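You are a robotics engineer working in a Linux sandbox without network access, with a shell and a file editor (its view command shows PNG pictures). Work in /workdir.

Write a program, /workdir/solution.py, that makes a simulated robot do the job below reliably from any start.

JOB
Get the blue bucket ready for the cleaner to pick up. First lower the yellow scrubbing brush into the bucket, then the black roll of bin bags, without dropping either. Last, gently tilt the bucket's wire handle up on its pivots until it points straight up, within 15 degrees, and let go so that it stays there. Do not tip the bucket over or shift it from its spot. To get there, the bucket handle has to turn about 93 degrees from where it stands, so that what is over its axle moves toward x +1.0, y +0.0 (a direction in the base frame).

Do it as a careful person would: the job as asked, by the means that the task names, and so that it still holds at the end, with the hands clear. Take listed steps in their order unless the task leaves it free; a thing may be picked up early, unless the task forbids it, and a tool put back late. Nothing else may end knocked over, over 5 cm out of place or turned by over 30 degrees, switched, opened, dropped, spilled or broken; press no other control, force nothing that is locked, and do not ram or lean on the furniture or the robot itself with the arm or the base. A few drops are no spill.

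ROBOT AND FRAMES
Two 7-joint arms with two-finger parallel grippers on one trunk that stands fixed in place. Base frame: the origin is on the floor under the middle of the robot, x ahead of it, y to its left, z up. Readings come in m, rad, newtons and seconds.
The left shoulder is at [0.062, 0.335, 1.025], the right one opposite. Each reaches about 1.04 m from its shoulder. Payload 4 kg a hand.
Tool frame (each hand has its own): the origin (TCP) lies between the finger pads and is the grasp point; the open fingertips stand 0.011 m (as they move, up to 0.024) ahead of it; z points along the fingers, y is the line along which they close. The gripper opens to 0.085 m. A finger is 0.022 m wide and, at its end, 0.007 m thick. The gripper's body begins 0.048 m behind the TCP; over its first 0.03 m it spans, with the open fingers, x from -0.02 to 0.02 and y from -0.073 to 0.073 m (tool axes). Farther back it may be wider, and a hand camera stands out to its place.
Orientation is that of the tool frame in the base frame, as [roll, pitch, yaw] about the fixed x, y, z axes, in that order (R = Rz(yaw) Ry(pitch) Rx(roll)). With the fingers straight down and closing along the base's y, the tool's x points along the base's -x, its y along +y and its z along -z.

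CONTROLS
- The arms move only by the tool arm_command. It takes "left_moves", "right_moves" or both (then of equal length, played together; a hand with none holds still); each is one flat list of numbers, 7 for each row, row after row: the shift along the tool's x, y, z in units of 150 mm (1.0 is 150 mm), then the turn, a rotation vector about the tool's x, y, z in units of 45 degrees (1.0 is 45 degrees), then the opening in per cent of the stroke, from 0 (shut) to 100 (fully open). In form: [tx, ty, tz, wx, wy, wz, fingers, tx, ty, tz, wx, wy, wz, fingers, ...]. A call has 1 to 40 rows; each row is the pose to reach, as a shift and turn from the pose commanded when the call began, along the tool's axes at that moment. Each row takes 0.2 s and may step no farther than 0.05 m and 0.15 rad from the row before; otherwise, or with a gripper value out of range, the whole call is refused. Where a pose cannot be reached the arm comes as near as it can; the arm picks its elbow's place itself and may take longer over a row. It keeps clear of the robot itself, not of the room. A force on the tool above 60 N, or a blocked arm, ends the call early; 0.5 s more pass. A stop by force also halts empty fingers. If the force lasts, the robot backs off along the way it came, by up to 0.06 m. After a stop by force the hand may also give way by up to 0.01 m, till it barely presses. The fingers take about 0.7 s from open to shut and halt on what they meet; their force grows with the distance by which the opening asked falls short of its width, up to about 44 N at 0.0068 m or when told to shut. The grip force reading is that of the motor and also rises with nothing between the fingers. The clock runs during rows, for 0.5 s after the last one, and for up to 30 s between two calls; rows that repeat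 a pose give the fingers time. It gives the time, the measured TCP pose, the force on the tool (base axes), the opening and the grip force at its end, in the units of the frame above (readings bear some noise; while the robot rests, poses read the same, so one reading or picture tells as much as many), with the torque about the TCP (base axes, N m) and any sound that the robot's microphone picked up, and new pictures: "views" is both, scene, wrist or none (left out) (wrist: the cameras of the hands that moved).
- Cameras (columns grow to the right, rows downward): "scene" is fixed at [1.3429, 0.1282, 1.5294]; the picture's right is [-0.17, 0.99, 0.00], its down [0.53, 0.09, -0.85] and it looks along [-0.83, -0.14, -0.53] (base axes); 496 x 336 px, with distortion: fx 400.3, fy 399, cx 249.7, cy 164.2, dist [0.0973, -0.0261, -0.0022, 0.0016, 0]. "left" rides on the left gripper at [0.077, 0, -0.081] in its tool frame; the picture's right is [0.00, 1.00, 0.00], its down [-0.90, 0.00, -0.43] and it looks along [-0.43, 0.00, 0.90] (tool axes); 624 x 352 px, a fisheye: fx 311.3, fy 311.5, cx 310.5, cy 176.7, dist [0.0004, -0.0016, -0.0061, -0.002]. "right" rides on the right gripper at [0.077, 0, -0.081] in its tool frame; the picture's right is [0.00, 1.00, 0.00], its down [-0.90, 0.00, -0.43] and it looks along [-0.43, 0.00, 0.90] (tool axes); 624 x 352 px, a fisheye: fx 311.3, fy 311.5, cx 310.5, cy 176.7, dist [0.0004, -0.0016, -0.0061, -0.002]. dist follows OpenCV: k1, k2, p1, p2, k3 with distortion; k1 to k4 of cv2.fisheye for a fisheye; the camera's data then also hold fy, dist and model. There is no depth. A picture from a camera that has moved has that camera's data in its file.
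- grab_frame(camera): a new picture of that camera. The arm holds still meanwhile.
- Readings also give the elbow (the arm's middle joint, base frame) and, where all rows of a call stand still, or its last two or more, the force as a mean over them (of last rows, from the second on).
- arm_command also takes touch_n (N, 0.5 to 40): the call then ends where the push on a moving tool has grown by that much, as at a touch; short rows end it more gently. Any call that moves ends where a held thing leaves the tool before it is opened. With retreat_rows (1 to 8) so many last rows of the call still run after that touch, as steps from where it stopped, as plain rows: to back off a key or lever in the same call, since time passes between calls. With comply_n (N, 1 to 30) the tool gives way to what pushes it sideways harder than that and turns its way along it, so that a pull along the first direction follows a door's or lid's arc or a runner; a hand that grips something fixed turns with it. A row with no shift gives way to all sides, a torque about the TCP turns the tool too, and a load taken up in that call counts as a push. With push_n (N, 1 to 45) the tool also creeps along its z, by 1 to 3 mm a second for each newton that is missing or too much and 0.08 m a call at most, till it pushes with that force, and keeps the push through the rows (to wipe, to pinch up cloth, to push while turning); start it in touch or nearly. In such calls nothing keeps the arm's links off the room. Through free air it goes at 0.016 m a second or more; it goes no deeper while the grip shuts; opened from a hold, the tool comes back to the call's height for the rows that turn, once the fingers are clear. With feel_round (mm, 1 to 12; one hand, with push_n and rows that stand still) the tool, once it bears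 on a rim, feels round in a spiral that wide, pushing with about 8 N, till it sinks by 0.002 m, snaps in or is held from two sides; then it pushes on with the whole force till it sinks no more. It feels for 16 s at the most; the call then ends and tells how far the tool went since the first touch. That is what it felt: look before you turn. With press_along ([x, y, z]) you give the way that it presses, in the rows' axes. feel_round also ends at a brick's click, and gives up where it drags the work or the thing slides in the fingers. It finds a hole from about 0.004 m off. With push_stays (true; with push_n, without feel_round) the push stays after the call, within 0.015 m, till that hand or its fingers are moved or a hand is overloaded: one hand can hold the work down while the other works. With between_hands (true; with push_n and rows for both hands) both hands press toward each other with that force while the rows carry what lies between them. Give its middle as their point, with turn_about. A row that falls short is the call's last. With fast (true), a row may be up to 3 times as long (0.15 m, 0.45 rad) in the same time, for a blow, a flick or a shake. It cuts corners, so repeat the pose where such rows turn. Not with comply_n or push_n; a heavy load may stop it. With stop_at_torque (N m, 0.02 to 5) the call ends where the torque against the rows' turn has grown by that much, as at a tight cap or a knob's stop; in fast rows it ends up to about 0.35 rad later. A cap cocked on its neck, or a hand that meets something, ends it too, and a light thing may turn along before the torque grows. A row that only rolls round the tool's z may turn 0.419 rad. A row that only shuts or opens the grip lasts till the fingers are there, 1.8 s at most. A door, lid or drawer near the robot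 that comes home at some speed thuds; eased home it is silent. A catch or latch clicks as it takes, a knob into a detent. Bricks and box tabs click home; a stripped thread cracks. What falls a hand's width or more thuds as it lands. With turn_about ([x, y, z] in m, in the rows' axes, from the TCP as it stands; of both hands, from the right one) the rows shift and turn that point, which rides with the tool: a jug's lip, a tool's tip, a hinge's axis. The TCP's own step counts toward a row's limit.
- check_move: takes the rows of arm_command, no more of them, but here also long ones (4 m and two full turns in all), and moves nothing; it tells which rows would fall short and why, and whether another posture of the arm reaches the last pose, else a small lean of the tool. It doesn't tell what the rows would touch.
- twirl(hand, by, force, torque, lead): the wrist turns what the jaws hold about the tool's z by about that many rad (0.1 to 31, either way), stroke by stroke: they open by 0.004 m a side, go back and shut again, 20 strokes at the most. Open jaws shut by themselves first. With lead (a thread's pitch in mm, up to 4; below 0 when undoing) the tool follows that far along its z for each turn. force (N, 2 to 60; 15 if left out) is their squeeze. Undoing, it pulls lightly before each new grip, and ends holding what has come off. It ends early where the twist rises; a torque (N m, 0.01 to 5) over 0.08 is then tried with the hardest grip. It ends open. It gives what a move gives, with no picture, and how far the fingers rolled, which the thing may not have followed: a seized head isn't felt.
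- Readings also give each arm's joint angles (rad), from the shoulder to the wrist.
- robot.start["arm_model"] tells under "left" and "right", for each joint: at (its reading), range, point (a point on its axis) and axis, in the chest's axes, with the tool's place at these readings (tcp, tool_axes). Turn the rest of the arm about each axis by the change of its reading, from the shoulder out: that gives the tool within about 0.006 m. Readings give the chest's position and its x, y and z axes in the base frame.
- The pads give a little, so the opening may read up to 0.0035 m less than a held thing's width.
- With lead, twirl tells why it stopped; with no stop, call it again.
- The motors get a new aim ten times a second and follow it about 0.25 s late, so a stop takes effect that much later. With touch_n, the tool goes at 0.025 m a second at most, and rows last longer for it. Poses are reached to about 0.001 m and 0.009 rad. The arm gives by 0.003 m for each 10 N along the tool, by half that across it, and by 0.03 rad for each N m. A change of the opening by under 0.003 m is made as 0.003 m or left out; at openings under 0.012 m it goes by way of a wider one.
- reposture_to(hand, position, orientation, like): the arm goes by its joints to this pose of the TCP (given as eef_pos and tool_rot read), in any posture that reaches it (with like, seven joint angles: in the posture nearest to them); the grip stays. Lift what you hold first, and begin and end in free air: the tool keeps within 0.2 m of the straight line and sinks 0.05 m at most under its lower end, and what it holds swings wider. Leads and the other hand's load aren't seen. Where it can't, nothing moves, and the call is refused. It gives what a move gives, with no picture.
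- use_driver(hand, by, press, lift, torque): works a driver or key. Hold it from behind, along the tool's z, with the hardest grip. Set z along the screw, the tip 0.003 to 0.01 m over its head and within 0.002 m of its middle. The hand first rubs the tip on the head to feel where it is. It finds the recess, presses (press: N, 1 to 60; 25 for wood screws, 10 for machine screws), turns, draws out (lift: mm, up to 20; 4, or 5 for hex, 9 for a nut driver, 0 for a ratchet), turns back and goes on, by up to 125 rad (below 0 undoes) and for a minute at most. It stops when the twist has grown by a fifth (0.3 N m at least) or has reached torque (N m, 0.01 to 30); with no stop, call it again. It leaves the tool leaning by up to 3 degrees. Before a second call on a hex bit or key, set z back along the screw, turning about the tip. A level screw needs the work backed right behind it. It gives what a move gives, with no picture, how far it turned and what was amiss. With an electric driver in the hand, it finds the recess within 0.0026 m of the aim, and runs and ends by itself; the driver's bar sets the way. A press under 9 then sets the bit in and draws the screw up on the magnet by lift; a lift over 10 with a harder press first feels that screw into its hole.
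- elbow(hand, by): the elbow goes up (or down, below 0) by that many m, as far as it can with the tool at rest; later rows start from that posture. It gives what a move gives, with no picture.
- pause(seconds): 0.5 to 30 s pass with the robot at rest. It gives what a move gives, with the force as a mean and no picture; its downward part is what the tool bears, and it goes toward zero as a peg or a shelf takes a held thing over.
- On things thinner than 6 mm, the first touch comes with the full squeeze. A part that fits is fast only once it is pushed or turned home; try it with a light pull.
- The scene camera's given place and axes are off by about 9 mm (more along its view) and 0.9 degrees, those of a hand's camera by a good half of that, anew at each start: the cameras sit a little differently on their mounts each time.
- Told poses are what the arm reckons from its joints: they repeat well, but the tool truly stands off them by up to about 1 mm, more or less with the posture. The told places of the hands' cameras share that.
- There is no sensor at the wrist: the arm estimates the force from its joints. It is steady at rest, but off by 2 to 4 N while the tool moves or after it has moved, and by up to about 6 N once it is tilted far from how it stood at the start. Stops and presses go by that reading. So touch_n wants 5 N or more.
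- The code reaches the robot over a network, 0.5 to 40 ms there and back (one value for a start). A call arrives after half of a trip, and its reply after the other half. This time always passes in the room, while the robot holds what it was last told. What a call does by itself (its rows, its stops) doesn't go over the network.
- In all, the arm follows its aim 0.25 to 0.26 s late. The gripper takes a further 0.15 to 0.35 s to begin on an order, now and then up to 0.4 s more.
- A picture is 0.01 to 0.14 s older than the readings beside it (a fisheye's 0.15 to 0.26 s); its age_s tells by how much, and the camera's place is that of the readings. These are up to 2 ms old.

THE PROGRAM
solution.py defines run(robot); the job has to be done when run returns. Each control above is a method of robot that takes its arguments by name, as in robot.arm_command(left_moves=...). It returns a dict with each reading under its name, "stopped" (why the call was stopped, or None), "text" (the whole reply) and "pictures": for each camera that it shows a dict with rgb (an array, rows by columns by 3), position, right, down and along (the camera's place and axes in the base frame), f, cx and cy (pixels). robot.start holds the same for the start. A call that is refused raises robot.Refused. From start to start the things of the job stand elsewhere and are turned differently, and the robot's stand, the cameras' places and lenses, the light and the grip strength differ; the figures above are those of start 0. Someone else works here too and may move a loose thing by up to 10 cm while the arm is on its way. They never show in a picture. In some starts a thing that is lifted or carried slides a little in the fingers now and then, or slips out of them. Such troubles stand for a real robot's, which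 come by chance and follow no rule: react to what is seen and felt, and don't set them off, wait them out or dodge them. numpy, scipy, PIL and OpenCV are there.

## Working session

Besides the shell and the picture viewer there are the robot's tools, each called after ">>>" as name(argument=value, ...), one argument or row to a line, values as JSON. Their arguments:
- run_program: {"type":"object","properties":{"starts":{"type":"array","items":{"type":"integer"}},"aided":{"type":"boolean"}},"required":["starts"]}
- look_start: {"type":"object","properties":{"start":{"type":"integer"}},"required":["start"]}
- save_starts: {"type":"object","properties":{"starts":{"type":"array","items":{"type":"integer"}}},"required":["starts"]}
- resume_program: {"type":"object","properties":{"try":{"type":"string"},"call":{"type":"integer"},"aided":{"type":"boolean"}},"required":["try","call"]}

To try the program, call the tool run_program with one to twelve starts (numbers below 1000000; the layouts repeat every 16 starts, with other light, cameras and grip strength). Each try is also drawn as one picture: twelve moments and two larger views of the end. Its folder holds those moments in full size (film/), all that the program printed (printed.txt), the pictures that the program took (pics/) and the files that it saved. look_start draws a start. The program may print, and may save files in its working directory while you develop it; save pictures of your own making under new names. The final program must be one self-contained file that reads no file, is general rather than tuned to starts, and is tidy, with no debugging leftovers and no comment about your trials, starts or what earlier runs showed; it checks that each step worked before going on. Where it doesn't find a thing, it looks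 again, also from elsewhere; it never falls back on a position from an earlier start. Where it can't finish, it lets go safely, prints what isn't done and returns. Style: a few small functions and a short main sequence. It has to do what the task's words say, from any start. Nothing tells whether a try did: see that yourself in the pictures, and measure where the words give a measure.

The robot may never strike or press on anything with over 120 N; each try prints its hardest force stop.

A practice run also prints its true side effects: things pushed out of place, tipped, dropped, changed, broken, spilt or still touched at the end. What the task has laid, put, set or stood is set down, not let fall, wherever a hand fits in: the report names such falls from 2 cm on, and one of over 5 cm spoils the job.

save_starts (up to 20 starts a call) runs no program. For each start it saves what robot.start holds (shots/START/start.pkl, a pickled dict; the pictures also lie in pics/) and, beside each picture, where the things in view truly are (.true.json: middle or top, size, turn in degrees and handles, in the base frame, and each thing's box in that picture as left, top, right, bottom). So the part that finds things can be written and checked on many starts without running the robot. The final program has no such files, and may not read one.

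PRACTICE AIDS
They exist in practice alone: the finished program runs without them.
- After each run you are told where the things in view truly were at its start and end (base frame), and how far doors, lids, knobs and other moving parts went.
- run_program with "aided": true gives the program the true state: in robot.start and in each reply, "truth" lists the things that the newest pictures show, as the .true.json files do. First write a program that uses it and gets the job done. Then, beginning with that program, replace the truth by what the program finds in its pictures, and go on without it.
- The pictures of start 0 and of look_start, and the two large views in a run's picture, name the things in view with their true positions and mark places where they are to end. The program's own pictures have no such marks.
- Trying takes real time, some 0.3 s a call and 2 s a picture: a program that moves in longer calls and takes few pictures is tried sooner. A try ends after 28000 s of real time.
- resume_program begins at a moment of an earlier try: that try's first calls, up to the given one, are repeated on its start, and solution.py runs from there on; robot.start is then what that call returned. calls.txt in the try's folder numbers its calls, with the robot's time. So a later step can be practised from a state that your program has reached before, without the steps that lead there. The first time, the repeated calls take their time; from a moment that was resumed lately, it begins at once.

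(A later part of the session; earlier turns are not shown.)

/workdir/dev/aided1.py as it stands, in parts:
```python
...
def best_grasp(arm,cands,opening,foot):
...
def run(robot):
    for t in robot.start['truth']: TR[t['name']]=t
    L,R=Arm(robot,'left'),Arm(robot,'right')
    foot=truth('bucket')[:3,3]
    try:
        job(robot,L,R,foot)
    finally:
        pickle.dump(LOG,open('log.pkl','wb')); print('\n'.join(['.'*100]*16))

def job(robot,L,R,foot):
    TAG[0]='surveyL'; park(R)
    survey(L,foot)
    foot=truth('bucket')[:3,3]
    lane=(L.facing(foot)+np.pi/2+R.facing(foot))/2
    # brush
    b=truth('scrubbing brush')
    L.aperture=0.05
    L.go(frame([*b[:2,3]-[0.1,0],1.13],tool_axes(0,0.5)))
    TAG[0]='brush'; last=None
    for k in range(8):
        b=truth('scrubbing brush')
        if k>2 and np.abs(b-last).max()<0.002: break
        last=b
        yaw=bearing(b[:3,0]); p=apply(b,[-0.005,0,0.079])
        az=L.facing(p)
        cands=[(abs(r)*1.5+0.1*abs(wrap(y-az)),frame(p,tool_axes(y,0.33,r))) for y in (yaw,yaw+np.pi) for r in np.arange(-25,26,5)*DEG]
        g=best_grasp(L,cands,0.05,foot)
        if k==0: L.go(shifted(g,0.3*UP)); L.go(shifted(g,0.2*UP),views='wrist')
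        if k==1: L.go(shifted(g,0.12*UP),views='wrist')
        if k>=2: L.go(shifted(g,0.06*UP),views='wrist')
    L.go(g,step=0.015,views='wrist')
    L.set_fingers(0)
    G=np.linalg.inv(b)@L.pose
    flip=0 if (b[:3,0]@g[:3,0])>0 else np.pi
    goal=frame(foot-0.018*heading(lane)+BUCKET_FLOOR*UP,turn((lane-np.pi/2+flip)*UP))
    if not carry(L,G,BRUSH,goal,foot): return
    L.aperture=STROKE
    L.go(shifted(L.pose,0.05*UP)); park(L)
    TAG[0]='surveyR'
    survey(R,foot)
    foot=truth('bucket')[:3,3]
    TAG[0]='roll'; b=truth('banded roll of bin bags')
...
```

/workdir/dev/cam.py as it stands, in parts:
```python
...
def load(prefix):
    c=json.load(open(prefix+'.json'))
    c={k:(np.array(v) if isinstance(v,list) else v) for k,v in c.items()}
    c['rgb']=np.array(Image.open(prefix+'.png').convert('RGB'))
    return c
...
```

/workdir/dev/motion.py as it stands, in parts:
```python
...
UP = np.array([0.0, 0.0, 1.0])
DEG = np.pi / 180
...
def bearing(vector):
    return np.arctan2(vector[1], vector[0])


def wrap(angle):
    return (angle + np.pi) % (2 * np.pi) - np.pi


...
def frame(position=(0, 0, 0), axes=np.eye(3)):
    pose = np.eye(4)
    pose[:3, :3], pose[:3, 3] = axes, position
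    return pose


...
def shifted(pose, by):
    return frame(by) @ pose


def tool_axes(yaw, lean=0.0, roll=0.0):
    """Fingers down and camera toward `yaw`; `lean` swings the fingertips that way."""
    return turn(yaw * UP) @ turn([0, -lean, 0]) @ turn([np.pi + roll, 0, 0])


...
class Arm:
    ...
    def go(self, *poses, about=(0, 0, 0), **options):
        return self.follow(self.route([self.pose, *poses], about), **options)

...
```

>>> run_program(
  starts=[1,2,3,4,5,9],
  aided=true,
)

```text
start 1: the program ran to its end; ended at 144 s after 47 calls; force stops 0; side effects: none; picture: runs/005_start1/film.png
truly, at the start (base frame, m): scrubbing brush middle [0.603, 0.409, 0.762], turned -3.0 degrees; bucket middle [0.67, -0.05, 0.852], turned -90.0 degrees; banded roll of bin bags middle [0.69, -0.495, 0.815], turned 46.0 degrees; bucket handle middle [0.537, -0.05, 0.958], turned to 93.0 degrees (shut 93.0, open -93.0)
truly, at the end (base frame, m): scrubbing brush middle [0.657, -0.062, 0.766], turned -48.0 degrees; bucket middle [0.67, -0.05, 0.852], turned -90.0 degrees; banded roll of bin bags middle [0.713, -0.013, 0.819], turned 94.0 degrees; bucket handle middle [0.672, -0.05, 1.098], turned to -0.6 degrees (shut 93.0, open -93.0)
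truly, parts that move: bucket handle turns from 93 (shut) to -93 (open) degrees: 93 at the start, -0.6 to 93 on the way, -0.6 at the end; print button slides from 0 (shut) to 3 (open) mm: -0 at the start, -0 to -0 on the way, -0 at the end; stamp drawer slides from 0 (shut) to 380 (open) mm: 0 at the start, 0 to 0 on the way, 0 at the end; label drawer slides from 0 (shut) to 380 (open) mm: 0 at the start, 0 to 0 on the way, 0 at the end; punnet drawer slides from 0 (shut) to 380 (open) mm: 0 at the start, 0 to 0 on the way, 0 at the end; emergency stop slides from 0 (shut) to 7 (open) mm: 0 at the start, 0 to 0 on the way, 0 at the end; inspection light switch turns from 0 (shut) to 90 (open) degrees: 0 at the start, 0 to 0 on the way, 0 at the end; tare key slides from 0 (shut) to 2 (open) mm: -0 at the start, -0 to -0 on the way, -0 at the end
.67, -0.05, 0.852] -90.0 0 None
       banded roll of [0.713, -0.013, 0.819] 94.0 0 None
       bucket handle [0.672, -0.05, 1.098] None None -0.6
r handle t 135.3 p [ 0.635 -0.05   1.206] err [-0.4 -0.   0.6] 0.007 op 0.06 F [-0.8, -0.8, -0.9] q [0.45, 0.6, -0.33, 0.64, 0.46, 1.57, 0.96]  []
       scrubbing brus [0.657, -0.062, 0.766] -48.0 0 None
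       bucket [0.67, -0.05, 0.852] -90.0 0 None
       banded roll of [0.713, -0.013, 0.819] 94.0 0 None
       bucket handle [0.672, -0.05, 1.098] None None -0.6
r handle t 143.8 p [ 0.393 -0.485  1.196] err [ 0.7 -0.2  0.8] 0.005 op 0.06 F [-0.3, 0.1, 0.3] q [-0.37, -0.06, 0.19, 1.48, -0.15, 1.46, 0.56]  []
       scrubbing brus [0.657, -0.062, 0.766] -48.0 0 None
       bucket [0.67, -0.05, 0.852] -90.0 0 None
       banded roll of [0.713, -0.013, 0.819] 94.0 0 None
       bucket handle [0.672, -0.05, 1.098] None None -0.6
....................................................................................................
....................................................................................................
....................................................................................................
....................................................................................................
....................................................................................................
....................................................................................................
....................................................................................................
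....................................................................................................
....................................................................................................
....................................................................................................
....................................................................................................
....................................................................................................
....................................................................................................
....................................................................................................
....................................................................................................
....................................................................................................

start 2: the program ran to its end; ended at 146 s after 47 calls; force stops 0; side effects: none; picture: runs/005_start2/film.png
truly, at the start (base frame, m): scrubbing brush middle [0.638, 0.387, 0.762], turned -128.0 degrees; bucket middle [0.623, -0.015, 0.852], turned 179.0 degrees; banded roll of bin bags middle [0.642, -0.448, 0.815], turned 34.0 degrees; bucket handle middle [0.625, 0.118, 0.958], turned to 93.0 degrees (shut 93.0, open -93.0)
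truly, at the end (base frame, m): scrubbing brush middle [0.609, -0.027, 0.766], turned 134.0 degrees; bucket middle [0.623, -0.015, 0.852], turned 179.0 degrees; banded roll of bin bags middle [0.664, 0.025, 0.819], turned 81.0 degrees; bucket handle middle [0.623, -0.016, 1.098], turned to -0.2 degrees (shut 93.0, open -93.0)
truly, parts that move: bucket handle turns from 93 (shut) to -93 (open) degrees: 93 at the start, -0.2 to 93 on the way, -0.2 at the end; print button slides from 0 (shut) to 3 (open) mm: -0 at the start, -0 to -0 on the way, -0 at the end; stamp drawer slides from 0 (shut) to 380 (open) mm: 0 at the start, 0 to 0 on the way, 0 at the end; label drawer slides from 0 (shut) to 380 (open) mm: 0 at the start, 0 to 0 on the way, 0 at the end; punnet drawer slides from 0 (shut) to 380 (open) mm: 0 at the start, 0 to 0 on the way, 0 at the end; tare key slides from 0 (shut) to 2 (open) mm: -0 at the start, -0 to -0 on the way, -0 at the end; scale power key slides from 0 (shut) to 2 (open) mm: -0 at the start, -0 to -0 on the way, -0 at the end; inspection light switch turns from 0 (shut) to 90 (open) degrees: 0 at the start, 0 to 0 on the way, 0 at the end
e t 138.6 p [0.623 0.004 1.172] err [ -0.3 -15.7 -33.3] 0.009 op 0.0599 F [0.4, -0.5, 0.0] q [0.35, 0.92, 0.44, 0.07, -0.87, 1.98, -0.53]  [('left hand out of reach, approached as far as the arm can', 'row 10 (row 10: joint 4 at its end (1 is at the shoulder); short by 0.008 m and 0.0 rad)')]
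       scrubbing brus [0.609, -0.027, 0.766] 134.0 0 None
       bucket [0.623, -0.015, 0.852] 179.0 0 None
       banded roll of [0.664, 0.025, 0.819] 81.0 0 None
       bucket handle [0.623, -0.016, 1.098] None None -0.2
l handle t 146.3 p [0.393 0.486 1.194] err [ 0.6  1.1 -0.6] 0.005 op 0.0599 F [1.0, -2.5, 1.9] q [0.3, -0.11, 0.77, 1.5, -0.07, 1.45, 0.48]  []
       scrubbing brus [0.609, -0.027, 0.766] 134.0 0 None
       bucket [0.623, -0.015, 0.852] 179.0 0 None
       banded roll of [0.664, 0.025, 0.819] 81.0 0 None
       bucket handle [0.623, -0.016, 1.098] None None -0.2
....................................................................................................
....................................................................................................
....................................................................................................
....................................................................................................
....................................................................................................
....................................................................................................
....................................................................................................
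....................................................................................................
....................................................................................................
....................................................................................................
....................................................................................................
....................................................................................................
....................................................................................................
....................................................................................................
....................................................................................................
....................................................................................................

start 3: the program ran to its end; ended at 147 s after 47 calls; force stops 0; side effects: none; picture: runs/005_start3/film.png
truly, at the start (base frame, m): scrubbing brush middle [0.731, 0.413, 0.762], turned -168.0 degrees; bucket middle [0.72, 0.05, 0.852], turned -90.0 degrees; banded roll of bin bags middle [0.689, -0.154, 0.815], turned -3.0 degrees; bucket handle middle [0.587, 0.05, 0.958], turned to 93.0 degrees (shut 93.0, open -93.0)
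truly, at the end (base frame, m): scrubbing brush middle [0.709, 0.036, 0.766], turned 138.0 degrees; bucket middle [0.72, 0.05, 0.852], turned -90.0 degrees; banded roll of bin bags middle [0.757, 0.092, 0.819], turned -19.0 degrees; bucket handle middle [0.722, 0.05, 1.098], turned to -0.6 degrees (shut 93.0, open -93.0)
truly, parts that move: bucket handle turns from 93 (shut) to -93 (open) degrees: 93 at the start, -0.6 to 93 on the way, -0.6 at the end; print button slides from 0 (shut) to 3 (open) mm: -0 at the start, -0 to -0 on the way, -0 at the end; stamp drawer slides from 0 (shut) to 380 (open) mm: 0 at the start, 0 to 0 on the way, 0 at the end; start button slides from 0 (shut) to 3 (open) mm: -0 at the start, -0 to -0 on the way, -0 at the end; stop button slides from 0 (shut) to 3 (open) mm: -0 at the start, -0 to -0 on the way, -0 at the end; jog button slides from 0 (shut) to 3 (open) mm: -0 at the start, -0 to -0 on the way, -0 at the end; label drawer slides from 0 (shut) to 380 (open) mm: 0 at the start, 0 to 0 on the way, 0 at the end; punnet drawer slides from 0 (shut) to 380 (open) mm: 0 at the start, 0 to 0 on the way, 0 at the end
ucket [0.72, 0.05, 0.852] -90.0 0 None
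       banded roll of [0.757, 0.092, 0.819] -19.0 0 None
       bucket handle [0.722, 0.05, 1.098] None None -0.6
l handle t 138.6 p [0.686 0.053 1.205] err [ 0.2 -0.1 -0. ] 0.007 op 0.0605 F [-0.8, 0.0, -1.4] q [0.28, 0.69, -0.54, 0.51, 0.43, 1.53, 1.06]  []
       scrubbing brus [0.709, 0.036, 0.766] 138.0 0 None
       bucket [0.72, 0.05, 0.852] -90.0 0 None
       banded roll of [0.757, 0.092, 0.819] -19.0 0 None
       bucket handle [0.722, 0.05, 1.098] None None -0.6
l handle t 147.1 p [0.392 0.485 1.196] err [-0.8  0.2  0.9] 0.008 op 0.0605 F [0.2, -0.6, -1.0] q [-0.65, -0.06, -0.06, 1.49, -0.17, 1.46, 0.58]  []
       scrubbing brus [0.709, 0.036, 0.766] 138.0 0 None
       bucket [0.72, 0.05, 0.852] -90.0 0 None
       banded roll of [0.757, 0.092, 0.819] -19.0 0 None
       bucket handle [0.722, 0.05, 1.098] None None -0.6
....................................................................................................
....................................................................................................
....................................................................................................
....................................................................................................
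....................................................................................................
....................................................................................................
....................................................................................................
....................................................................................................
....................................................................................................
....................................................................................................
....................................................................................................
....................................................................................................
....................................................................................................
....................................................................................................
....................................................................................................
....................................................................................................

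start 4: the program ran to its end; ended at 46 s after 15 calls; force stops 0; side effects: brush is still touched; picture: runs/005_start4/film.png
truly, at the start (base frame, m): scrubbing brush middle [0.786, 0.458, 0.762], turned -90.0 degrees; bucket middle [0.672, 0.026, 0.852], turned 8.0 degrees; banded roll of bin bags middle [0.638, -0.346, 0.815], turned -110.0 degrees; bucket handle middle [0.691, -0.106, 0.958], turned to 93.0 degrees (shut 93.0, open -93.0)
truly, at the end (base frame, m): scrubbing brush middle [0.788, 0.459, 0.774], turned -89.0 degrees; bucket middle [0.672, 0.026, 0.852], turned 8.0 degrees; banded roll of bin bags middle [0.638, -0.346, 0.815], turned -110.0 degrees; bucket handle middle [0.691, -0.106, 0.958], turned to 93.0 degrees (shut 93.0, open -93.0); red cull tub middle [0.939, 0.47, 0.78], turned -90.0 degrees; pulp punnet middle [0.95, 0.28, 0.752], turned -92.0 degrees; lot card middle [0.875, 0.7, 0.72], turned -88.0 degrees; print button middle [1.028, 0.608, 0.814], slid to -0.0 (shut 0.0, open 0.003); stamp drawer middle [0.718, 0.23, 0.593], slid to 0.0 (shut 0.0, open 0.38); label drawer middle [0.718, 0.695, 0.593], slid to 0.0 (shut 0.0, open 0.38); label printer middle [1.09, 0.65, 0.762], turned -90.0 degrees; sweet potato middle [0.95, 0.139, 0.742], turned 6.0 degrees; stop button middle [1.145, 0.325, 0.804], slid to -0.0 (shut 0.0, open 0.003); printer lid middle [1.145, 0.65, 0.826], turned to -0.0 degrees (shut 0.0, open 100.0); jog button middle [1.145, 0.25, 0.804], slid to -0.0 (shut 0.0, open 0.003); sweet potato middle [0.95, 0.074, 0.743], turned 2.0 degrees
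truly, parts that move: bucket handle turns from 93 (shut) to -93 (open) degrees: 93 at the start, 93 to 93 on the way, 93 at the end; print button slides from 0 (shut) to 3 (open) mm: -0 at the start, -0 to -0 on the way, -0 at the end; start button slides from 0 (shut) to 3 (open) mm: -0 at the start, -0 to -0 on the way, -0 at the end; stop button slides from 0 (shut) to 3 (open) mm: -0 at the start, -0 to -0 on the way, -0 at the end; printer lid turns from 0 (shut) to 100 (open) degrees: -0 at the start, -0 to -0 on the way, -0 at the end; stamp drawer slides from 0 (shut) to 380 (open) mm: 0 at the start, 0 to 0 on the way, 0 at the end; label drawer slides from 0 (shut) to 380 (open) mm: 0 at the start, 0 to 0 on the way, 0 at the end; jog button slides from 0 (shut) to 3 (open) mm: -0 at the start, -0 to -0 on the way, -0 at the end
1.506]
left_elbow: [0.453, 0.3321, 1.176]
right_eef_pos: [0.3928, -0.4845, 1.1951]
right_tool_rot: [-3.141, -0.302, 0.0]
right_contact_force: [2.1, -1.3, 0.8]
right_torque: [-0.01, 0.47, -0.03]
right_opening: 0.0851
right_finger_force: 0.1
right_joint angles: [-0.031, -0.082, 0.487, 1.496, -0.112, 1.456, 0.52]
right_elbow: [0.028, -0.3351, 1.444]
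left joints allow a turn about the tool's z of: [4.712, -1.571]
chest position: [-0.0, -0.0001, 1.0248]
chest axes: [[1.0, 0.0, 0.0], [0.0, 1.0, 0.0], [0.0, 0.0, 1.0]]
l carryleft t 45.8 p [0.788 0.462 0.829] err [ 0.1 -0.1  0.5] 0.002 op 0.0265 F [1.3, 0.9, -2.3] q [0.01, 1.2, 0.24, 0.56, 0.1, 1.28, -1.51]  []
       scrubbing brus [0.788, 0.459, 0.774] -89.0 2 None
       bucket [0.672, 0.026, 0.852] 8.0 0 None
       banded roll of [0.638, -0.346, 0.815] -110.0 0 None
       bucket handle [0.691, -0.106, 0.958] None None 93.0
....................................................................................................
....................................................................................................
....................................................................................................
....................................................................................................
....................................................................................................
....................................................................................................
....................................................................................................
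....................................................................................................
....................................................................................................
....................................................................................................
....................................................................................................
....................................................................................................
....................................................................................................
....................................................................................................
....................................................................................................
....................................................................................................

start 5: the program ran to its end; ended at 145 s after 49 calls; force stops 0; side effects: none; picture: runs/005_start5/film.png
truly, at the start (base frame, m): scrubbing brush middle [0.627, 0.343, 0.762], turned 12.0 degrees; bucket middle [0.681, 0.035, 0.852], turned -172.0 degrees; banded roll of bin bags middle [0.783, -0.242, 0.815], turned 149.0 degrees; bucket handle middle [0.663, 0.166, 0.958], turned to 93.0 degrees (shut 93.0, open -93.0)
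truly, at the end (base frame, m): scrubbing brush middle [0.669, 0.02, 0.766], turned -42.0 degrees; bucket middle [0.681, 0.035, 0.852], turned -172.0 degrees; banded roll of bin bags middle [0.72, 0.077, 0.819], turned -179.0 degrees; bucket handle middle [0.681, 0.034, 1.098], turned to -0.3 degrees (shut 93.0, open -93.0)
truly, parts that move: bucket handle turns from 93 (shut) to -93 (open) degrees: 93 at the start, -0.3 to 93 on the way, -0.3 at the end; stamp drawer slides from 0 (shut) to 380 (open) mm: 0 at the start, 0 to 0 on the way, 0 at the end; punnet drawer slides from 0 (shut) to 380 (open) mm: 0 at the start, 0 to 0 on the way, 0 at the end; tare key slides from 0 (shut) to 2 (open) mm: -0 at the start, -0 to -0 on the way, -0 at the end; scale power key slides from 0 (shut) to 2 (open) mm: -0 at the start, -0 to -0 on the way, -0 at the end; emergency stop slides from 0 (shut) to 7 (open) mm: 0 at the start, 0 to 0 on the way, 0 at the end; inspection light switch turns from 0 (shut) to 90 (open) degrees: 0 at the start, 0 to 0 on the way, 0 at the end; count reset button slides from 0 (shut) to 3 (open) mm: -0 at the start, -0 to -0 on the way, -0 at the end
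cket [0.681, 0.035, 0.852] -172.0 0 None
       banded roll of [0.72, 0.077, 0.819] -179.0 0 None
       bucket handle [0.681, 0.034, 1.098] None None -0.3
l handle t 137.5 p [0.674 0.068 1.204] err [ 0.7 -0.3 -0.8] 0.01 op 0.06 F [2.2, -0.3, -0.9] q [0.39, 0.76, 0.71, 0.35, -0.92, 1.79, -0.44]  []
       scrubbing brus [0.669, 0.02, 0.766] -42.0 0 None
       bucket [0.681, 0.035, 0.852] -172.0 0 None
       banded roll of [0.72, 0.077, 0.819] -179.0 0 None
       bucket handle [0.681, 0.034, 1.098] None None -0.3
l handle t 145.0 p [0.393 0.486 1.195] err [ 0.6  0.6 -0.1] 0.008 op 0.06 F [0.0, -0.6, 0.1] q [0.6, -0.17, 0.97, 1.51, 0.03, 1.44, 0.39]  []
       scrubbing brus [0.669, 0.02, 0.766] -42.0 0 None
       bucket [0.681, 0.035, 0.852] -172.0 0 None
       banded roll of [0.72, 0.077, 0.819] -179.0 0 None
       bucket handle [0.681, 0.034, 1.098] None None -0.3
....................................................................................................
....................................................................................................
....................................................................................................
....................................................................................................
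....................................................................................................
....................................................................................................
....................................................................................................
....................................................................................................
....................................................................................................
....................................................................................................
....................................................................................................
....................................................................................................
....................................................................................................
....................................................................................................
....................................................................................................
....................................................................................................

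start 9: the program ran to its end; ended at 150 s after 47 calls; force stops 0; side effects: none; picture: runs/005_start9/film.png
truly, at the start (base frame, m): scrubbing brush middle [0.751, 0.401, 0.762], turned 52.0 degrees; bucket middle [0.759, -0.037, 0.852], turned 179.0 degrees; banded roll of bin bags middle [0.802, -0.504, 0.815], turned -81.0 degrees; bucket handle middle [0.762, 0.096, 0.958], turned to 93.0 degrees (shut 93.0, open -93.0)
truly, at the end (base frame, m): scrubbing brush middle [0.747, -0.05, 0.766], turned -47.0 degrees; bucket middle [0.759, -0.038, 0.852], turned 179.0 degrees; banded roll of bin bags middle [0.801, 0.001, 0.819], turned -35.0 degrees; bucket handle middle [0.759, -0.039, 1.098], turned to -0.5 degrees (shut 93.0, open -93.0)
truly, parts that move: bucket handle turns from 93 (shut) to -93 (open) degrees: 93 at the start, -0.5 to 93 on the way, -0.5 at the end; print button slides from 0 (shut) to 3 (open) mm: -0 at the start, -0 to -0 on the way, -0 at the end; stamp drawer slides from 0 (shut) to 380 (open) mm: 0 at the start, 0 to 0 on the way, 0 at the end; label drawer slides from 0 (shut) to 380 (open) mm: 0 at the start, 0 to 0 on the way, 0 at the end; punnet drawer slides from 0 (shut) to 380 (open) mm: 0 at the start, 0 to 0 on the way, 0 at the end; emergency stop slides from 0 (shut) to 7 (open) mm: 0 at the start, 0 to 0 on the way, 0 at the end; tare key slides from 0 (shut) to 2 (open) mm: -0 at the start, -0 to -0 on the way, -0 at the end; scale power key slides from 0 (shut) to 2 (open) mm: -0 at the start, -0 to -0 on the way, -0 at the end
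0.759, -0.038, 0.852] 179.0 0 None
       banded roll of [0.801, 0.001, 0.819] -35.0 0 None
       bucket handle [0.759, -0.039, 1.098] None None -0.5
l handle t 142.4 p [ 0.751 -0.004  1.203] err [ 0.6 -0.3  0.4] 0.007 op 0.06 F [0.9, 0.5, 0.6] q [0.59, 0.8, 0.95, 0.46, -0.99, 1.42, -0.32]  []
       scrubbing brus [0.747, -0.05, 0.766] -47.0 0 None
       bucket [0.759, -0.038, 0.852] 179.0 0 None
       banded roll of [0.801, 0.001, 0.819] -35.0 0 None
       bucket handle [0.759, -0.039, 1.098] None None -0.5
l handle t 150.5 p [0.394 0.486 1.194] err [ 1.7  1.6 -0.7] 0.006 op 0.06 F [0.4, -0.1, 0.4] q [0.92, -0.27, 1.13, 1.5, 0.17, 1.46, 0.24]  []
       scrubbing brus [0.747, -0.05, 0.766] -47.0 0 None
       bucket [0.759, -0.038, 0.852] 179.0 0 None
       banded roll of [0.801, 0.001, 0.819] -35.0 0 None
       bucket handle [0.759, -0.039, 1.098] None None -0.5
....................................................................................................
....................................................................................................
....................................................................................................
....................................................................................................
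....................................................................................................
....................................................................................................
....................................................................................................
....................................................................................................
....................................................................................................
....................................................................................................
....................................................................................................
....................................................................................................
....................................................................................................
....................................................................................................
....................................................................................................
....................................................................................................
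```

```bash
cd /workdir; grep -A1 -E '^l (brush|carry)' runs/005_start4/printed.txt | grep -v '^--' | cut -c1-250 | tail -12; grep -E 'STOP|grasp' -A2 runs/005_start4/printed.txt | cut -c1-250| tail -4; cat > dev/moves.py <<'E'
import pickle,sys,numpy as np,glob
N=['scrubbing brush','bucket','banded roll of bin bags']
for d in sys.argv[1:]:
    L=pickle.load(open(d+'/log.pkl','rb')); last={}; rel=None
    print('==',d)
    for r in L:
        s=r['side']; p=np.array(r[s+'_eef_pos'])
        if r['stopped']: print('   stop',r['tag'],r['t'],r['stopped'][:150])
        for t in r.get('truth',[]):
            if t['name'] in N:
                c=np.array(t['centre']); o=last.get(t['name'])
                if r['tag'].startswith('carry'):
                    if t['name']==(N[0] if s=='left' else N[2]) and r[s+'_finger_force']>5: print('   held',r['t'],round(np.linalg.norm(c-p),3),'tilt',t['tilt'],'op',r[s+'_opening'],r[s+'_finger_force']) if rel is None or abs(np.linalg.norm(c-p)-rel)>0.0025 else 0; rel=np.linalg.norm(c-p)
                elif o is not None and np.linalg.norm(c-o)>0.003 and r[s+'_finger_force']<5: print('   moved',r['tag'],r['t'],t['name'],o,c,'tcp',p)
                last[t['name']]=c
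E
python3 dev/moves.py runs/005_*
```

```text
l brush t 37.6 p [0.786 0.463 0.919] err [0.4 0.2 0.4] 0.005 op 0.0504 F [1.7, 0.3, -0.4] q [0.0, 1.11, 0.24, 0.48, 0.11, 1.42, -1.48]  []
       scrubbing brus [0.786, 0.458, 0.762] -90.0 0 None
l brush t 38.9 p [0.786 0.463 0.858] err [-0.2  0.3 -0.5] 0.004 op 0.0504 F [0.7, -1.2, 0.6] q [0.01, 1.17, 0.24, 0.53, 0.11, 1.34, -1.5]  []
       scrubbing brus [0.786, 0.458, 0.762] -90.0 0 None
l brush t 40.6 p [0.79  0.463 0.815] err [ 4.1  0.  15.6] 0.042 op 0.0504 F [-3.3, -0.5, 15.8] q [0.02, 1.18, 0.24, 0.66, 0.1, 1.16, -1.53]  []
       scrubbing brus [0.786, 0.458, 0.762] -90.0 0 None
l brush t 42.9 p [0.792 0.461 0.818] err [ 1.8 -1.6  3. ] 0.004 op 0.0265 F [1.1, 0.0, 18.3] q [0.01, 1.18, 0.24, 0.65, 0.1, 1.17, -1.52]  []
       scrubbing brus [0.795, 0.458, 0.762] -90.0 0 None
l carryleft t 44.2 p [0.787 0.462 0.829] err [ -4.5   0.8 -18.7] 0.045 op 0.0265 F [1.5, 1.0, -2.5] q [0.01, 1.2, 0.24, 0.56, 0.1, 1.28, -1.51]  []
       scrubbing brus [0.788, 0.459, 0.773] -89.0 2 None
l carryleft t 45.8 p [0.788 0.462 0.829] err [ 0.1 -0.1  0.5] 0.002 op 0.0265 F [1.3, 0.9, -2.3] q [0.01, 1.2, 0.24, 0.56, 0.1, 1.28, -1.51]  []
       scrubbing brus [0.788, 0.459, 0.774] -89.0 2 None
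--
STOP t: 44.2
left_eef_pos: [0.7874, 0.4622, 0.8289]
left_tool_rot: [3.058, -0.328, 1.565]
== runs/005_start1
   held 36.2 0.037 tilt 0 op 0.0256 25.5
   stop carryleft 50.6 stopped in row 11 (left hand): the force on the tool changed by as much as was asked; the commanded pose now lies on the row's line, as far along as t
   held 91.5 0.065 tilt 0 op 0.0516 25.7
   stop carryright 105.8 stopped in row 11 (right hand): the force on the tool changed by as much as was asked; the commanded pose now lies on the row's line, as far along as 
== runs/005_start2
   held 36.5 0.038 tilt 0 op 0.0256 40.4
   stop carryleft 51.0 stopped in row 10 (left hand): the force on the tool changed by as much as was asked; the commanded pose now lies on the row's line, as far along as t
   held 92.3 0.065 tilt 0 op 0.0511 39.2
   stop carryright 107.0 stopped in row 11 (right hand): the force on the tool changed by as much as was asked; the commanded pose now lies on the row's line, as far along as 
== runs/005_start3
   held 35.4 0.038 tilt 0 op 0.0256 29.2
   stop carryleft 49.4 stopped in row 11 (left hand): the force on the tool changed by as much as was asked; the commanded pose now lies on the row's line, as far along as t
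   held 91.7 0.065 tilt 0 op 0.0515 28.8
   stop carryright 104.5 stopped in row 11 (right hand): the force on the tool changed by as much as was asked; the commanded pose now lies on the row's line, as far along as 
== runs/005_start4
   held 44.2 0.056 tilt 2 op 0.0265 42.1
== runs/005_start5
   moved brush 30.0 scrubbing brush [0.627 0.343 0.762] [0.648 0.3   0.762] tcp [0.622  0.3417 0.8588]
   held 38.0 0.037 tilt 0 op 0.0257 22.2
   stop carryleft 51.2 stopped in row 11 (left hand): the force on the tool changed by as much as was asked; the commanded pose now lies on the row's line, as far along as t
   held 91.0 0.065 tilt 0 op 0.052 22.5
   stop carryright 104.6 stopped in row 11 (right hand): the force on the tool changed by as much as was asked; the commanded pose now lies on the row's line, as far along as 
== runs/005_start9
   held 37.0 0.037 tilt 0 op 0.0255 21.9
   stop carryleft 52.3 stopped in row 11 (left hand): the force on the tool changed by as much as was asked; the commanded pose now lies on the row's line, as far along as t
   held 93.9 0.065 tilt 0 op 0.052 21.4
   stop carryright 108.9 stopped in row 11 (right hand): the force on the tool changed by as much as was asked; the commanded pose now lies on the row's line, as far along as 
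```

```bash
cd /workdir; python3 - <<'E'
s=open('dev/aided1.py').read()
s=s.replace("print('\\n'.join(['.'*100]*16))","print(' '*1700+'.')")
s=s.replace("L.aperture=0.05","L.aperture=0.044").replace("[-0.005,0,0.079]","[-0.005,0,0.083]")
s=s.replace("cands=[(abs(r)*1.5+0.1*abs(wrap(y-az)),frame(p,tool_axes(y,0.33,r))) for y in (yaw,yaw+np.pi) for r in np.arange(-25,26,5)*DEG]",
"cands=[(abs(r)*0.5+3*max(0,0.27-tool_axes(y,0.33,r)[0,2])+0.1*abs(wrap(y-az)),frame(p,tool_axes(y,0.33,r))) for y in (yaw,yaw+np.pi) for r in np.arange(-25,26,5)*DEG]")
s=s.replace("best_grasp(L,cands,0.05,foot)","best_grasp(L,cands,0.044,foot)")
s=s.replace("if k>=2: L.go(shifted(g,0.06*UP),views='wrist')","if k>=2: L.go(g@frame([0,0,-0.06]),views='wrist')")
s=s.replace("""    flip=0 if""","""    G=frame(G[:3,3],tool_axes(bearing(G[:3,0]),0.33))
    flip=0 if""")
open('dev/aided1.py','w').write(s)
E
cat dev/motion.py dev/aided1.py > solution.py
```

```text
(no output)
```

>>> run_program(
  starts=[4,6,7,8,10,11,12,13,14,15],
  aided=true,
)

```text
start 4: the program ran to its end; ended at 151 s after 48 calls; force stops 0; side effects: none; picture: runs/006_start4/film.png
truly, at the start (base frame, m): scrubbing brush middle [0.786, 0.458, 0.762], turned -90.0 degrees; bucket middle [0.672, 0.026, 0.852], turned 8.0 degrees; banded roll of bin bags middle [0.638, -0.346, 0.815], turned -110.0 degrees; bucket handle middle [0.691, -0.106, 0.958], turned to 93.0 degrees (shut 93.0, open -93.0)
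truly, at the end (base frame, m): scrubbing brush middle [0.667, 0.019, 0.766], turned 137.0 degrees; bucket middle [0.672, 0.026, 0.852], turned 8.0 degrees; banded roll of bin bags middle [0.711, 0.067, 0.819], turned -70.0 degrees; bucket handle middle [0.672, 0.028, 1.098], turned to -0.7 degrees (shut 93.0, open -93.0)
truly, parts that move: bucket handle turns from 93 (shut) to -93 (open) degrees: 93 at the start, -0.7 to 93 on the way, -0.7 at the end; print button slides from 0 (shut) to 3 (open) mm: -0 at the start, -0 to -0 on the way, -0 at the end; start button slides from 0 (shut) to 3 (open) mm: -0 at the start, -0 to -0 on the way, -0 at the end; stop button slides from 0 (shut) to 3 (open) mm: -0 at the start, -0 to -0 on the way, -0 at the end; printer lid turns from 0 (shut) to 100 (open) degrees: -0 at the start, -0 to -0 on the way, -0 at the end; stamp drawer slides from 0 (shut) to 380 (open) mm: 0 at the start, 0 to 0 on the way, 0 at the end; label drawer slides from 0 (shut) to 380 (open) mm: 0 at the start, 0 to 0 on the way, 0 at the end; jog button slides from 0 (shut) to 3 (open) mm: -0 at the start, -0 to -0 on the way, -0 at the end
.0 0 None
       bucket handle [0.672, 0.028, 1.098] None None -0.7
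r handle t 143.4 p [ 0.671 -0.009  1.205] err [ 0.4 -0.1  0.6] 0.005 op 0.06 F [1.1, -0.6, -0.4] q [0.44, 0.67, 0.34, 0.55, -0.59, 1.52, -0.25]  []
       scrubbing brus [0.667, 0.019, 0.766] 137.0 0 None
       bucket [0.672, 0.026, 0.852] 8.0 0 None
       banded roll of [0.711, 0.067, 0.819] -70.0 0 None
       bucket handle [0.672, 0.028, 1.098] None None -0.7
r handle t 151.4 p [ 0.392 -0.485  1.195] err [-1.3 -0.4  0.3] 0.002 op 0.06 F [2.3, -1.2, 0.9] q [0.14, -0.1, 0.64, 1.5, -0.08, 1.45, 0.5]  []
       scrubbing brus [0.667, 0.019, 0.766] 137.0 0 None
       bucket [0.672, 0.026, 0.852] 8.0 0 None
       banded roll of [0.711, 0.067, 0.819] -70.0 0 None
       bucket handle [0.672, 0.028, 1.098] None None -0.7
                                                                                                                                                                                                                                                                                                                                                                                                                                                                                                                                                                                                                                                                                                                                                                                                                                                                                                                                                                                                                                                                                                                                                                                                                                                                                                                                                                                                                                                                                                                                                                                                                                                                                                                                      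                              .

start 6: the program ran to its end; ended at 148 s after 47 calls; force stops 0; side effects: none; picture: runs/006_start6/film.png
truly, at the start (base frame, m): scrubbing brush middle [0.615, 0.291, 0.762], turned -162.0 degrees; bucket middle [0.67, 0.05, 0.852], turned -90.0 degrees; banded roll of bin bags middle [0.709, -0.448, 0.815], turned 176.0 degrees; bucket handle middle [0.537, 0.05, 0.958], turned to 93.0 degrees (shut 93.0, open -93.0)
truly, at the end (base frame, m): scrubbing brush middle [0.662, 0.041, 0.766], turned 138.0 degrees; bucket middle [0.67, 0.05, 0.852], turned -90.0 degrees; banded roll of bin bags middle [0.708, 0.093, 0.819], turned -134.0 degrees; bucket handle middle [0.671, 0.05, 1.098], turned to -0.6 degrees (shut 93.0, open -93.0)
truly, parts that move: bucket handle turns from 93 (shut) to -93 (open) degrees: 93 at the start, -0.6 to 93 on the way, -0.6 at the end; stamp drawer slides from 0 (shut) to 380 (open) mm: 0 at the start, 0 to 0 on the way, 0 at the end; punnet drawer slides from 0 (shut) to 380 (open) mm: 0 at the start, 0 to 0 on the way, 0 at the end; emergency stop slides from 0 (shut) to 7 (open) mm: 0 at the start, 0 to 0 on the way, 0 at the end; tare key slides from 0 (shut) to 2 (open) mm: -0 at the start, -0 to -0 on the way, -0 at the end; scale power key slides from 0 (shut) to 2 (open) mm: -0 at the start, -0 to -0 on the way, -0 at the end; inspection light switch turns from 0 (shut) to 90 (open) degrees: 0 at the start, 0 to 0 on the way, 0 at the end; count reset button slides from 0 (shut) to 3 (open) mm: -0 at the start, -0 to -0 on the way, -0 at the end
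.0 0 None
       bucket handle [0.671, 0.05, 1.098] None None -0.6
l handle t 139.9 p [0.636 0.051 1.205] err [ 0.4  0.7 -0.1] 0.004 op 0.0601 F [-0.5, 1.6, -0.7] q [0.36, 0.64, -0.64, 0.61, 0.69, 1.63, 0.9]  []
       scrubbing brus [0.662, 0.041, 0.766] 138.0 0 None
       bucket [0.67, 0.05, 0.852] -90.0 0 None
       banded roll of [0.708, 0.093, 0.819] -134.0 0 None
       bucket handle [0.671, 0.05, 1.098] None None -0.6
l handle t 148.4 p [0.393 0.485 1.193] err [ 0.3  0.8 -1.7] 0.005 op 0.0601 F [0.0, 1.5, -0.2] q [-0.76, -0.05, -0.17, 1.48, -0.18, 1.46, 0.59]  []
       scrubbing brus [0.662, 0.041, 0.766] 138.0 0 None
       bucket [0.67, 0.05, 0.852] -90.0 0 None
       banded roll of [0.708, 0.093, 0.819] -134.0 0 None
       bucket handle [0.671, 0.05, 1.098] None None -0.6
                                                                                                                                                                                                                                                                                                                                                                                                                                                                                                                                                                                                                                                                                                                                                                                                                                                                                                                                                                                                                                                                                                                                                                                                                                                                                                                                                                                                                                                                                                                                                                                                                                                                  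                                                                                                  .

start 7: the program ran to its end; ended at 143 s after 47 calls; force stops 0; side effects: none; picture: runs/006_start7/film.png
truly, at the start (base frame, m): scrubbing brush middle [0.683, 0.221, 0.762], turned 94.0 degrees; bucket middle [0.67, -0.05, 0.852], turned -90.0 degrees; banded roll of bin bags middle [0.739, -0.49, 0.815], turned -67.0 degrees; bucket handle middle [0.537, -0.05, 0.958], turned to 93.0 degrees (shut 93.0, open -93.0)
truly, at the end (base frame, m): scrubbing brush middle [0.649, -0.067, 0.766], turned 132.0 degrees; bucket middle [0.67, -0.05, 0.852], turned -90.0 degrees; banded roll of bin bags middle [0.713, -0.012, 0.819], turned -21.0 degrees; bucket handle middle [0.67, -0.05, 1.098], turned to 0.1 degrees (shut 93.0, open -93.0)
truly, parts that move: bucket handle turns from 93 (shut) to -93 (open) degrees: 93 at the start, 0.1 to 93 on the way, 0.1 at the end; stamp drawer slides from 0 (shut) to 380 (open) mm: 0 at the start, 0 to 0 on the way, 0 at the end; jog button slides from 0 (shut) to 3 (open) mm: -0 at the start, -0 to -0 on the way, -0 at the end; stop button slides from 0 (shut) to 3 (open) mm: -0 at the start, -0 to -0 on the way, -0 at the end; count reset button slides from 0 (shut) to 3 (open) mm: -0 at the start, -0 to -0 on the way, -0 at the end; start button slides from 0 (shut) to 3 (open) mm: -0 at the start, -0 to -0 on the way, -0 at the end; inspection light switch turns from 0 (shut) to 90 (open) degrees: 0 at the start, 0 to 0 on the way, 0 at the end; punnet drawer slides from 0 (shut) to 380 (open) mm: 0 at the start, 0 to 0 on the way, 0 at the end
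 0 None
       bucket handle [0.67, -0.05, 1.098] None None 0.1
r handle t 134.3 p [ 0.636 -0.05   1.206] err [0.7 0.2 0.7] 0.004 op 0.0605 F [0.3, 0.3, 0.6] q [0.46, 0.61, -0.29, 0.61, 0.43, 1.59, 0.98]  []
       scrubbing brus [0.649, -0.067, 0.766] 132.0 0 None
       bucket [0.67, -0.05, 0.852] -90.0 0 None
       banded roll of [0.713, -0.012, 0.819] -21.0 0 None
       bucket handle [0.67, -0.05, 1.098] None None 0.1
r handle t 142.8 p [ 0.392 -0.485  1.192] err [-0.9  0.  -2.4] 0.006 op 0.0605 F [-0.4, -0.3, 0.0] q [-0.33, -0.07, 0.23, 1.5, -0.14, 1.46, 0.55]  []
       scrubbing brus [0.649, -0.067, 0.766] 132.0 0 None
       bucket [0.67, -0.05, 0.852] -90.0 0 None
       banded roll of [0.713, -0.012, 0.819] -21.0 0 None
       bucket handle [0.67, -0.05, 1.098] None None 0.1
                                                                                                                                                                                                                                                                                                                                                                                                                                                                                                                                                                                                                                                                                                                                                                                                                                                                                                                                                                                                                                                                                                                                                                                                                                                                                                                                                                                                                                                                                                                                                                                                                                                                  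                                                                                                  .

start 8: the program ran to its end; ended at 146 s after 47 calls; force stops 0; side effects: none; picture: runs/006_start8/film.png
truly, at the start (base frame, m): scrubbing brush middle [0.623, 0.442, 0.762], turned 69.0 degrees; bucket middle [0.67, 0.0, 0.852], turned -90.0 degrees; banded roll of bin bags middle [0.559, -0.435, 0.815], turned -150.0 degrees; bucket handle middle [0.537, 0.0, 0.958], turned to 93.0 degrees (shut 93.0, open -93.0)
truly, at the end (base frame, m): scrubbing brush middle [0.659, -0.01, 0.766], turned -46.0 degrees; bucket middle [0.67, 0.0, 0.852], turned -90.0 degrees; banded roll of bin bags middle [0.71, 0.042, 0.819], turned -101.0 degrees; bucket handle middle [0.67, 0.0, 1.098], turned to -0.1 degrees (shut 93.0, open -93.0)
truly, parts that move: bucket handle turns from 93 (shut) to -93 (open) degrees: 93 at the start, -0.1 to 93 on the way, -0.1 at the end; print button slides from 0 (shut) to 3 (open) mm: -0 at the start, -0 to -0 on the way, -0 at the end; stamp drawer slides from 0 (shut) to 380 (open) mm: 0 at the start, 0 to 0 on the way, 0 at the end; label drawer slides from 0 (shut) to 380 (open) mm: 0 at the start, 0 to 0 on the way, 0 at the end; punnet drawer slides from 0 (shut) to 380 (open) mm: 0 at the start, 0 to 0 on the way, 0 at the end; emergency stop slides from 0 (shut) to 7 (open) mm: 0 at the start, 0 to 0 on the way, 0 at the end; inspection light switch turns from 0 (shut) to 90 (open) degrees: 0 at the start, 0 to 0 on the way, 0 at the end; tare key slides from 0 (shut) to 2 (open) mm: -0 at the start, -0 to -0 on the way, -0 at the end
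.819] -101.0 0 None
       bucket handle [0.67, 0.0, 1.098] None None -0.1
r handle t 137.3 p [ 0.635 -0.     1.205] err [-0.9 -0.1 -0.3] 0.006 op 0.06 F [-0.3, -1.1, 0.4] q [0.58, 0.71, -0.27, 0.41, 0.48, 1.68, 0.96]  []
       scrubbing brus [0.659, -0.01, 0.766] -46.0 0 None
       bucket [0.67, 0.0, 0.852] -90.0 0 None
       banded roll of [0.71, 0.042, 0.819] -101.0 0 None
       bucket handle [0.67, 0.0, 1.098] None None -0.1
r handle t 145.9 p [ 0.391 -0.484  1.194] err [-1.7  0.5 -0.8] 0.008 op 0.06 F [1.1, 1.3, -0.1] q [-0.3, -0.08, 0.25, 1.5, -0.14, 1.45, 0.54]  []
       scrubbing brus [0.659, -0.01, 0.766] -46.0 0 None
       bucket [0.67, 0.0, 0.852] -90.0 0 None
       banded roll of [0.71, 0.042, 0.819] -101.0 0 None
       bucket handle [0.67, 0.0, 1.098] None None -0.1
                                                                                                                                                                                                                                                                                                                                                                                                                                                                                                                                                                                                                                                                                                                                                                                                                                                                                                                                                                                                                                                                                                                                                                                                                                                                                                                                                                                                                                                                                                                                                                                                                                                                  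                                                                                                  .

start 10: the program ran to its end; ended at 155 s after 50 calls; force stops 0; side effects: none; picture: runs/006_start10/film.png
truly, at the start (base frame, m): scrubbing brush middle [0.759, 0.483, 0.762], turned 73.0 degrees; bucket middle [0.72, 0.0, 0.852], turned -90.0 degrees; banded roll of bin bags middle [0.724, -0.404, 0.815], turned 5.0 degrees; bucket handle middle [0.587, 0.0, 0.958], turned to 93.0 degrees (shut 93.0, open -93.0)
truly, at the end (base frame, m): scrubbing brush middle [0.711, -0.01, 0.766], turned -45.0 degrees; bucket middle [0.72, 0.0, 0.852], turned -90.0 degrees; banded roll of bin bags middle [0.761, 0.04, 0.819], turned 48.0 degrees; bucket handle middle [0.722, 0.0, 1.098], turned to -0.5 degrees (shut 93.0, open -93.0)
truly, parts that move: bucket handle turns from 93 (shut) to -93 (open) degrees: 93 at the start, -0.5 to 93 on the way, -0.5 at the end; print button slides from 0 (shut) to 3 (open) mm: -0 at the start, -0 to -0 on the way, -0 at the end; start button slides from 0 (shut) to 3 (open) mm: -0 at the start, -0 to -0 on the way, -0 at the end; label drawer slides from 0 (shut) to 380 (open) mm: 0 at the start, 0 to 0 on the way, 0 at the end; stamp drawer slides from 0 (shut) to 380 (open) mm: 0 at the start, 0 to 0 on the way, 0 at the end; stop button slides from 0 (shut) to 3 (open) mm: -0 at the start, -0 to -0 on the way, -0 at the end; printer lid turns from 0 (shut) to 100 (open) degrees: -0 at the start, -0 to -0 on the way, -0 at the end; punnet drawer slides from 0 (shut) to 380 (open) mm: 0 at the start, 0 to 0 on the way, 0 at the end
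819] 48.0 0 None
       bucket handle [0.722, 0.0, 1.098] None None -0.5
r handle t 145.9 p [ 0.686 -0.004  1.206] err [ 0.3 -1.3  1.3] 0.007 op 0.0601 F [0.1, 1.0, -1.8] q [0.46, 0.79, -0.25, 0.26, 0.26, 1.64, 1.09]  []
       scrubbing brus [0.711, -0.01, 0.766] -45.0 0 None
       bucket [0.72, 0.0, 0.852] -90.0 0 None
       banded roll of [0.761, 0.04, 0.819] 48.0 0 None
       bucket handle [0.722, 0.0, 1.098] None None -0.5
r handle t 154.5 p [ 0.393 -0.484  1.195] err [ 0.2  0.1 -0.1] 0.002 op 0.0601 F [0.6, 0.2, 0.3] q [-0.35, -0.06, 0.21, 1.49, -0.15, 1.46, 0.56]  []
       scrubbing brus [0.711, -0.01, 0.766] -45.0 0 None
       bucket [0.72, 0.0, 0.852] -90.0 0 None
       banded roll of [0.761, 0.04, 0.819] 48.0 0 None
       bucket handle [0.722, 0.0, 1.098] None None -0.5
                                                                                                                                                                                                                                                                                                                                                                                                                                                                                                                                                                                                                                                                                                                                                                                                                                                                                                                                                                                                                                                                                                                                                                                                                                                                                                                                                                                                                                                                                                                                                                                                                                                                  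                                                                                                  .

start 11: the program ran to its end; ended at 149 s after 48 calls; force stops 0; side effects: none; picture: runs/006_start11/film.png
truly, at the start (base frame, m): scrubbing brush middle [0.737, 0.45, 0.762], turned 51.0 degrees; bucket middle [0.7, 0.03, 0.852], turned 174.0 degrees; banded roll of bin bags middle [0.767, -0.335, 0.815], turned -107.0 degrees; bucket handle middle [0.713, 0.162, 0.958], turned to 93.0 degrees (shut 93.0, open -93.0)
truly, at the end (base frame, m): scrubbing brush middle [0.689, 0.018, 0.766], turned -43.0 degrees; bucket middle [0.7, 0.03, 0.852], turned 174.0 degrees; banded roll of bin bags middle [0.739, 0.072, 0.819], turned -69.0 degrees; bucket handle middle [0.7, 0.029, 1.098], turned to -0.4 degrees (shut 93.0, open -93.0)
truly, parts that move: bucket handle turns from 93 (shut) to -93 (open) degrees: 93 at the start, -0.4 to 93 on the way, -0.4 at the end; print button slides from 0 (shut) to 3 (open) mm: -0 at the start, -0 to -0 on the way, -0 at the end; stamp drawer slides from 0 (shut) to 380 (open) mm: 0 at the start, 0 to 0 on the way, 0 at the end; label drawer slides from 0 (shut) to 380 (open) mm: 0 at the start, 0 to 0 on the way, 0 at the end; start button slides from 0 (shut) to 3 (open) mm: -0 at the start, -0 to -0 on the way, -0 at the end; stop button slides from 0 (shut) to 3 (open) mm: -0 at the start, -0 to -0 on the way, -0 at the end; printer lid turns from 0 (shut) to 100 (open) degrees: -0 at the start, -0 to -0 on the way, -0 at the end; punnet drawer slides from 0 (shut) to 380 (open) mm: 0 at the start, 0 to 0 on the way, 0 at the end
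, 0.819] -69.0 0 None
       bucket handle [0.7, 0.029, 1.098] None None -0.4
l handle t 141.1 p [0.698 0.065 1.204] err [ 0.4  0.2 -0.5] 0.007 op 0.0605 F [0.4, 0.4, 0.1] q [0.4, 0.72, 0.65, 0.5, -0.86, 1.62, -0.16]  []
       scrubbing brus [0.689, 0.018, 0.766] -43.0 0 None
       bucket [0.7, 0.03, 0.852] 174.0 0 None
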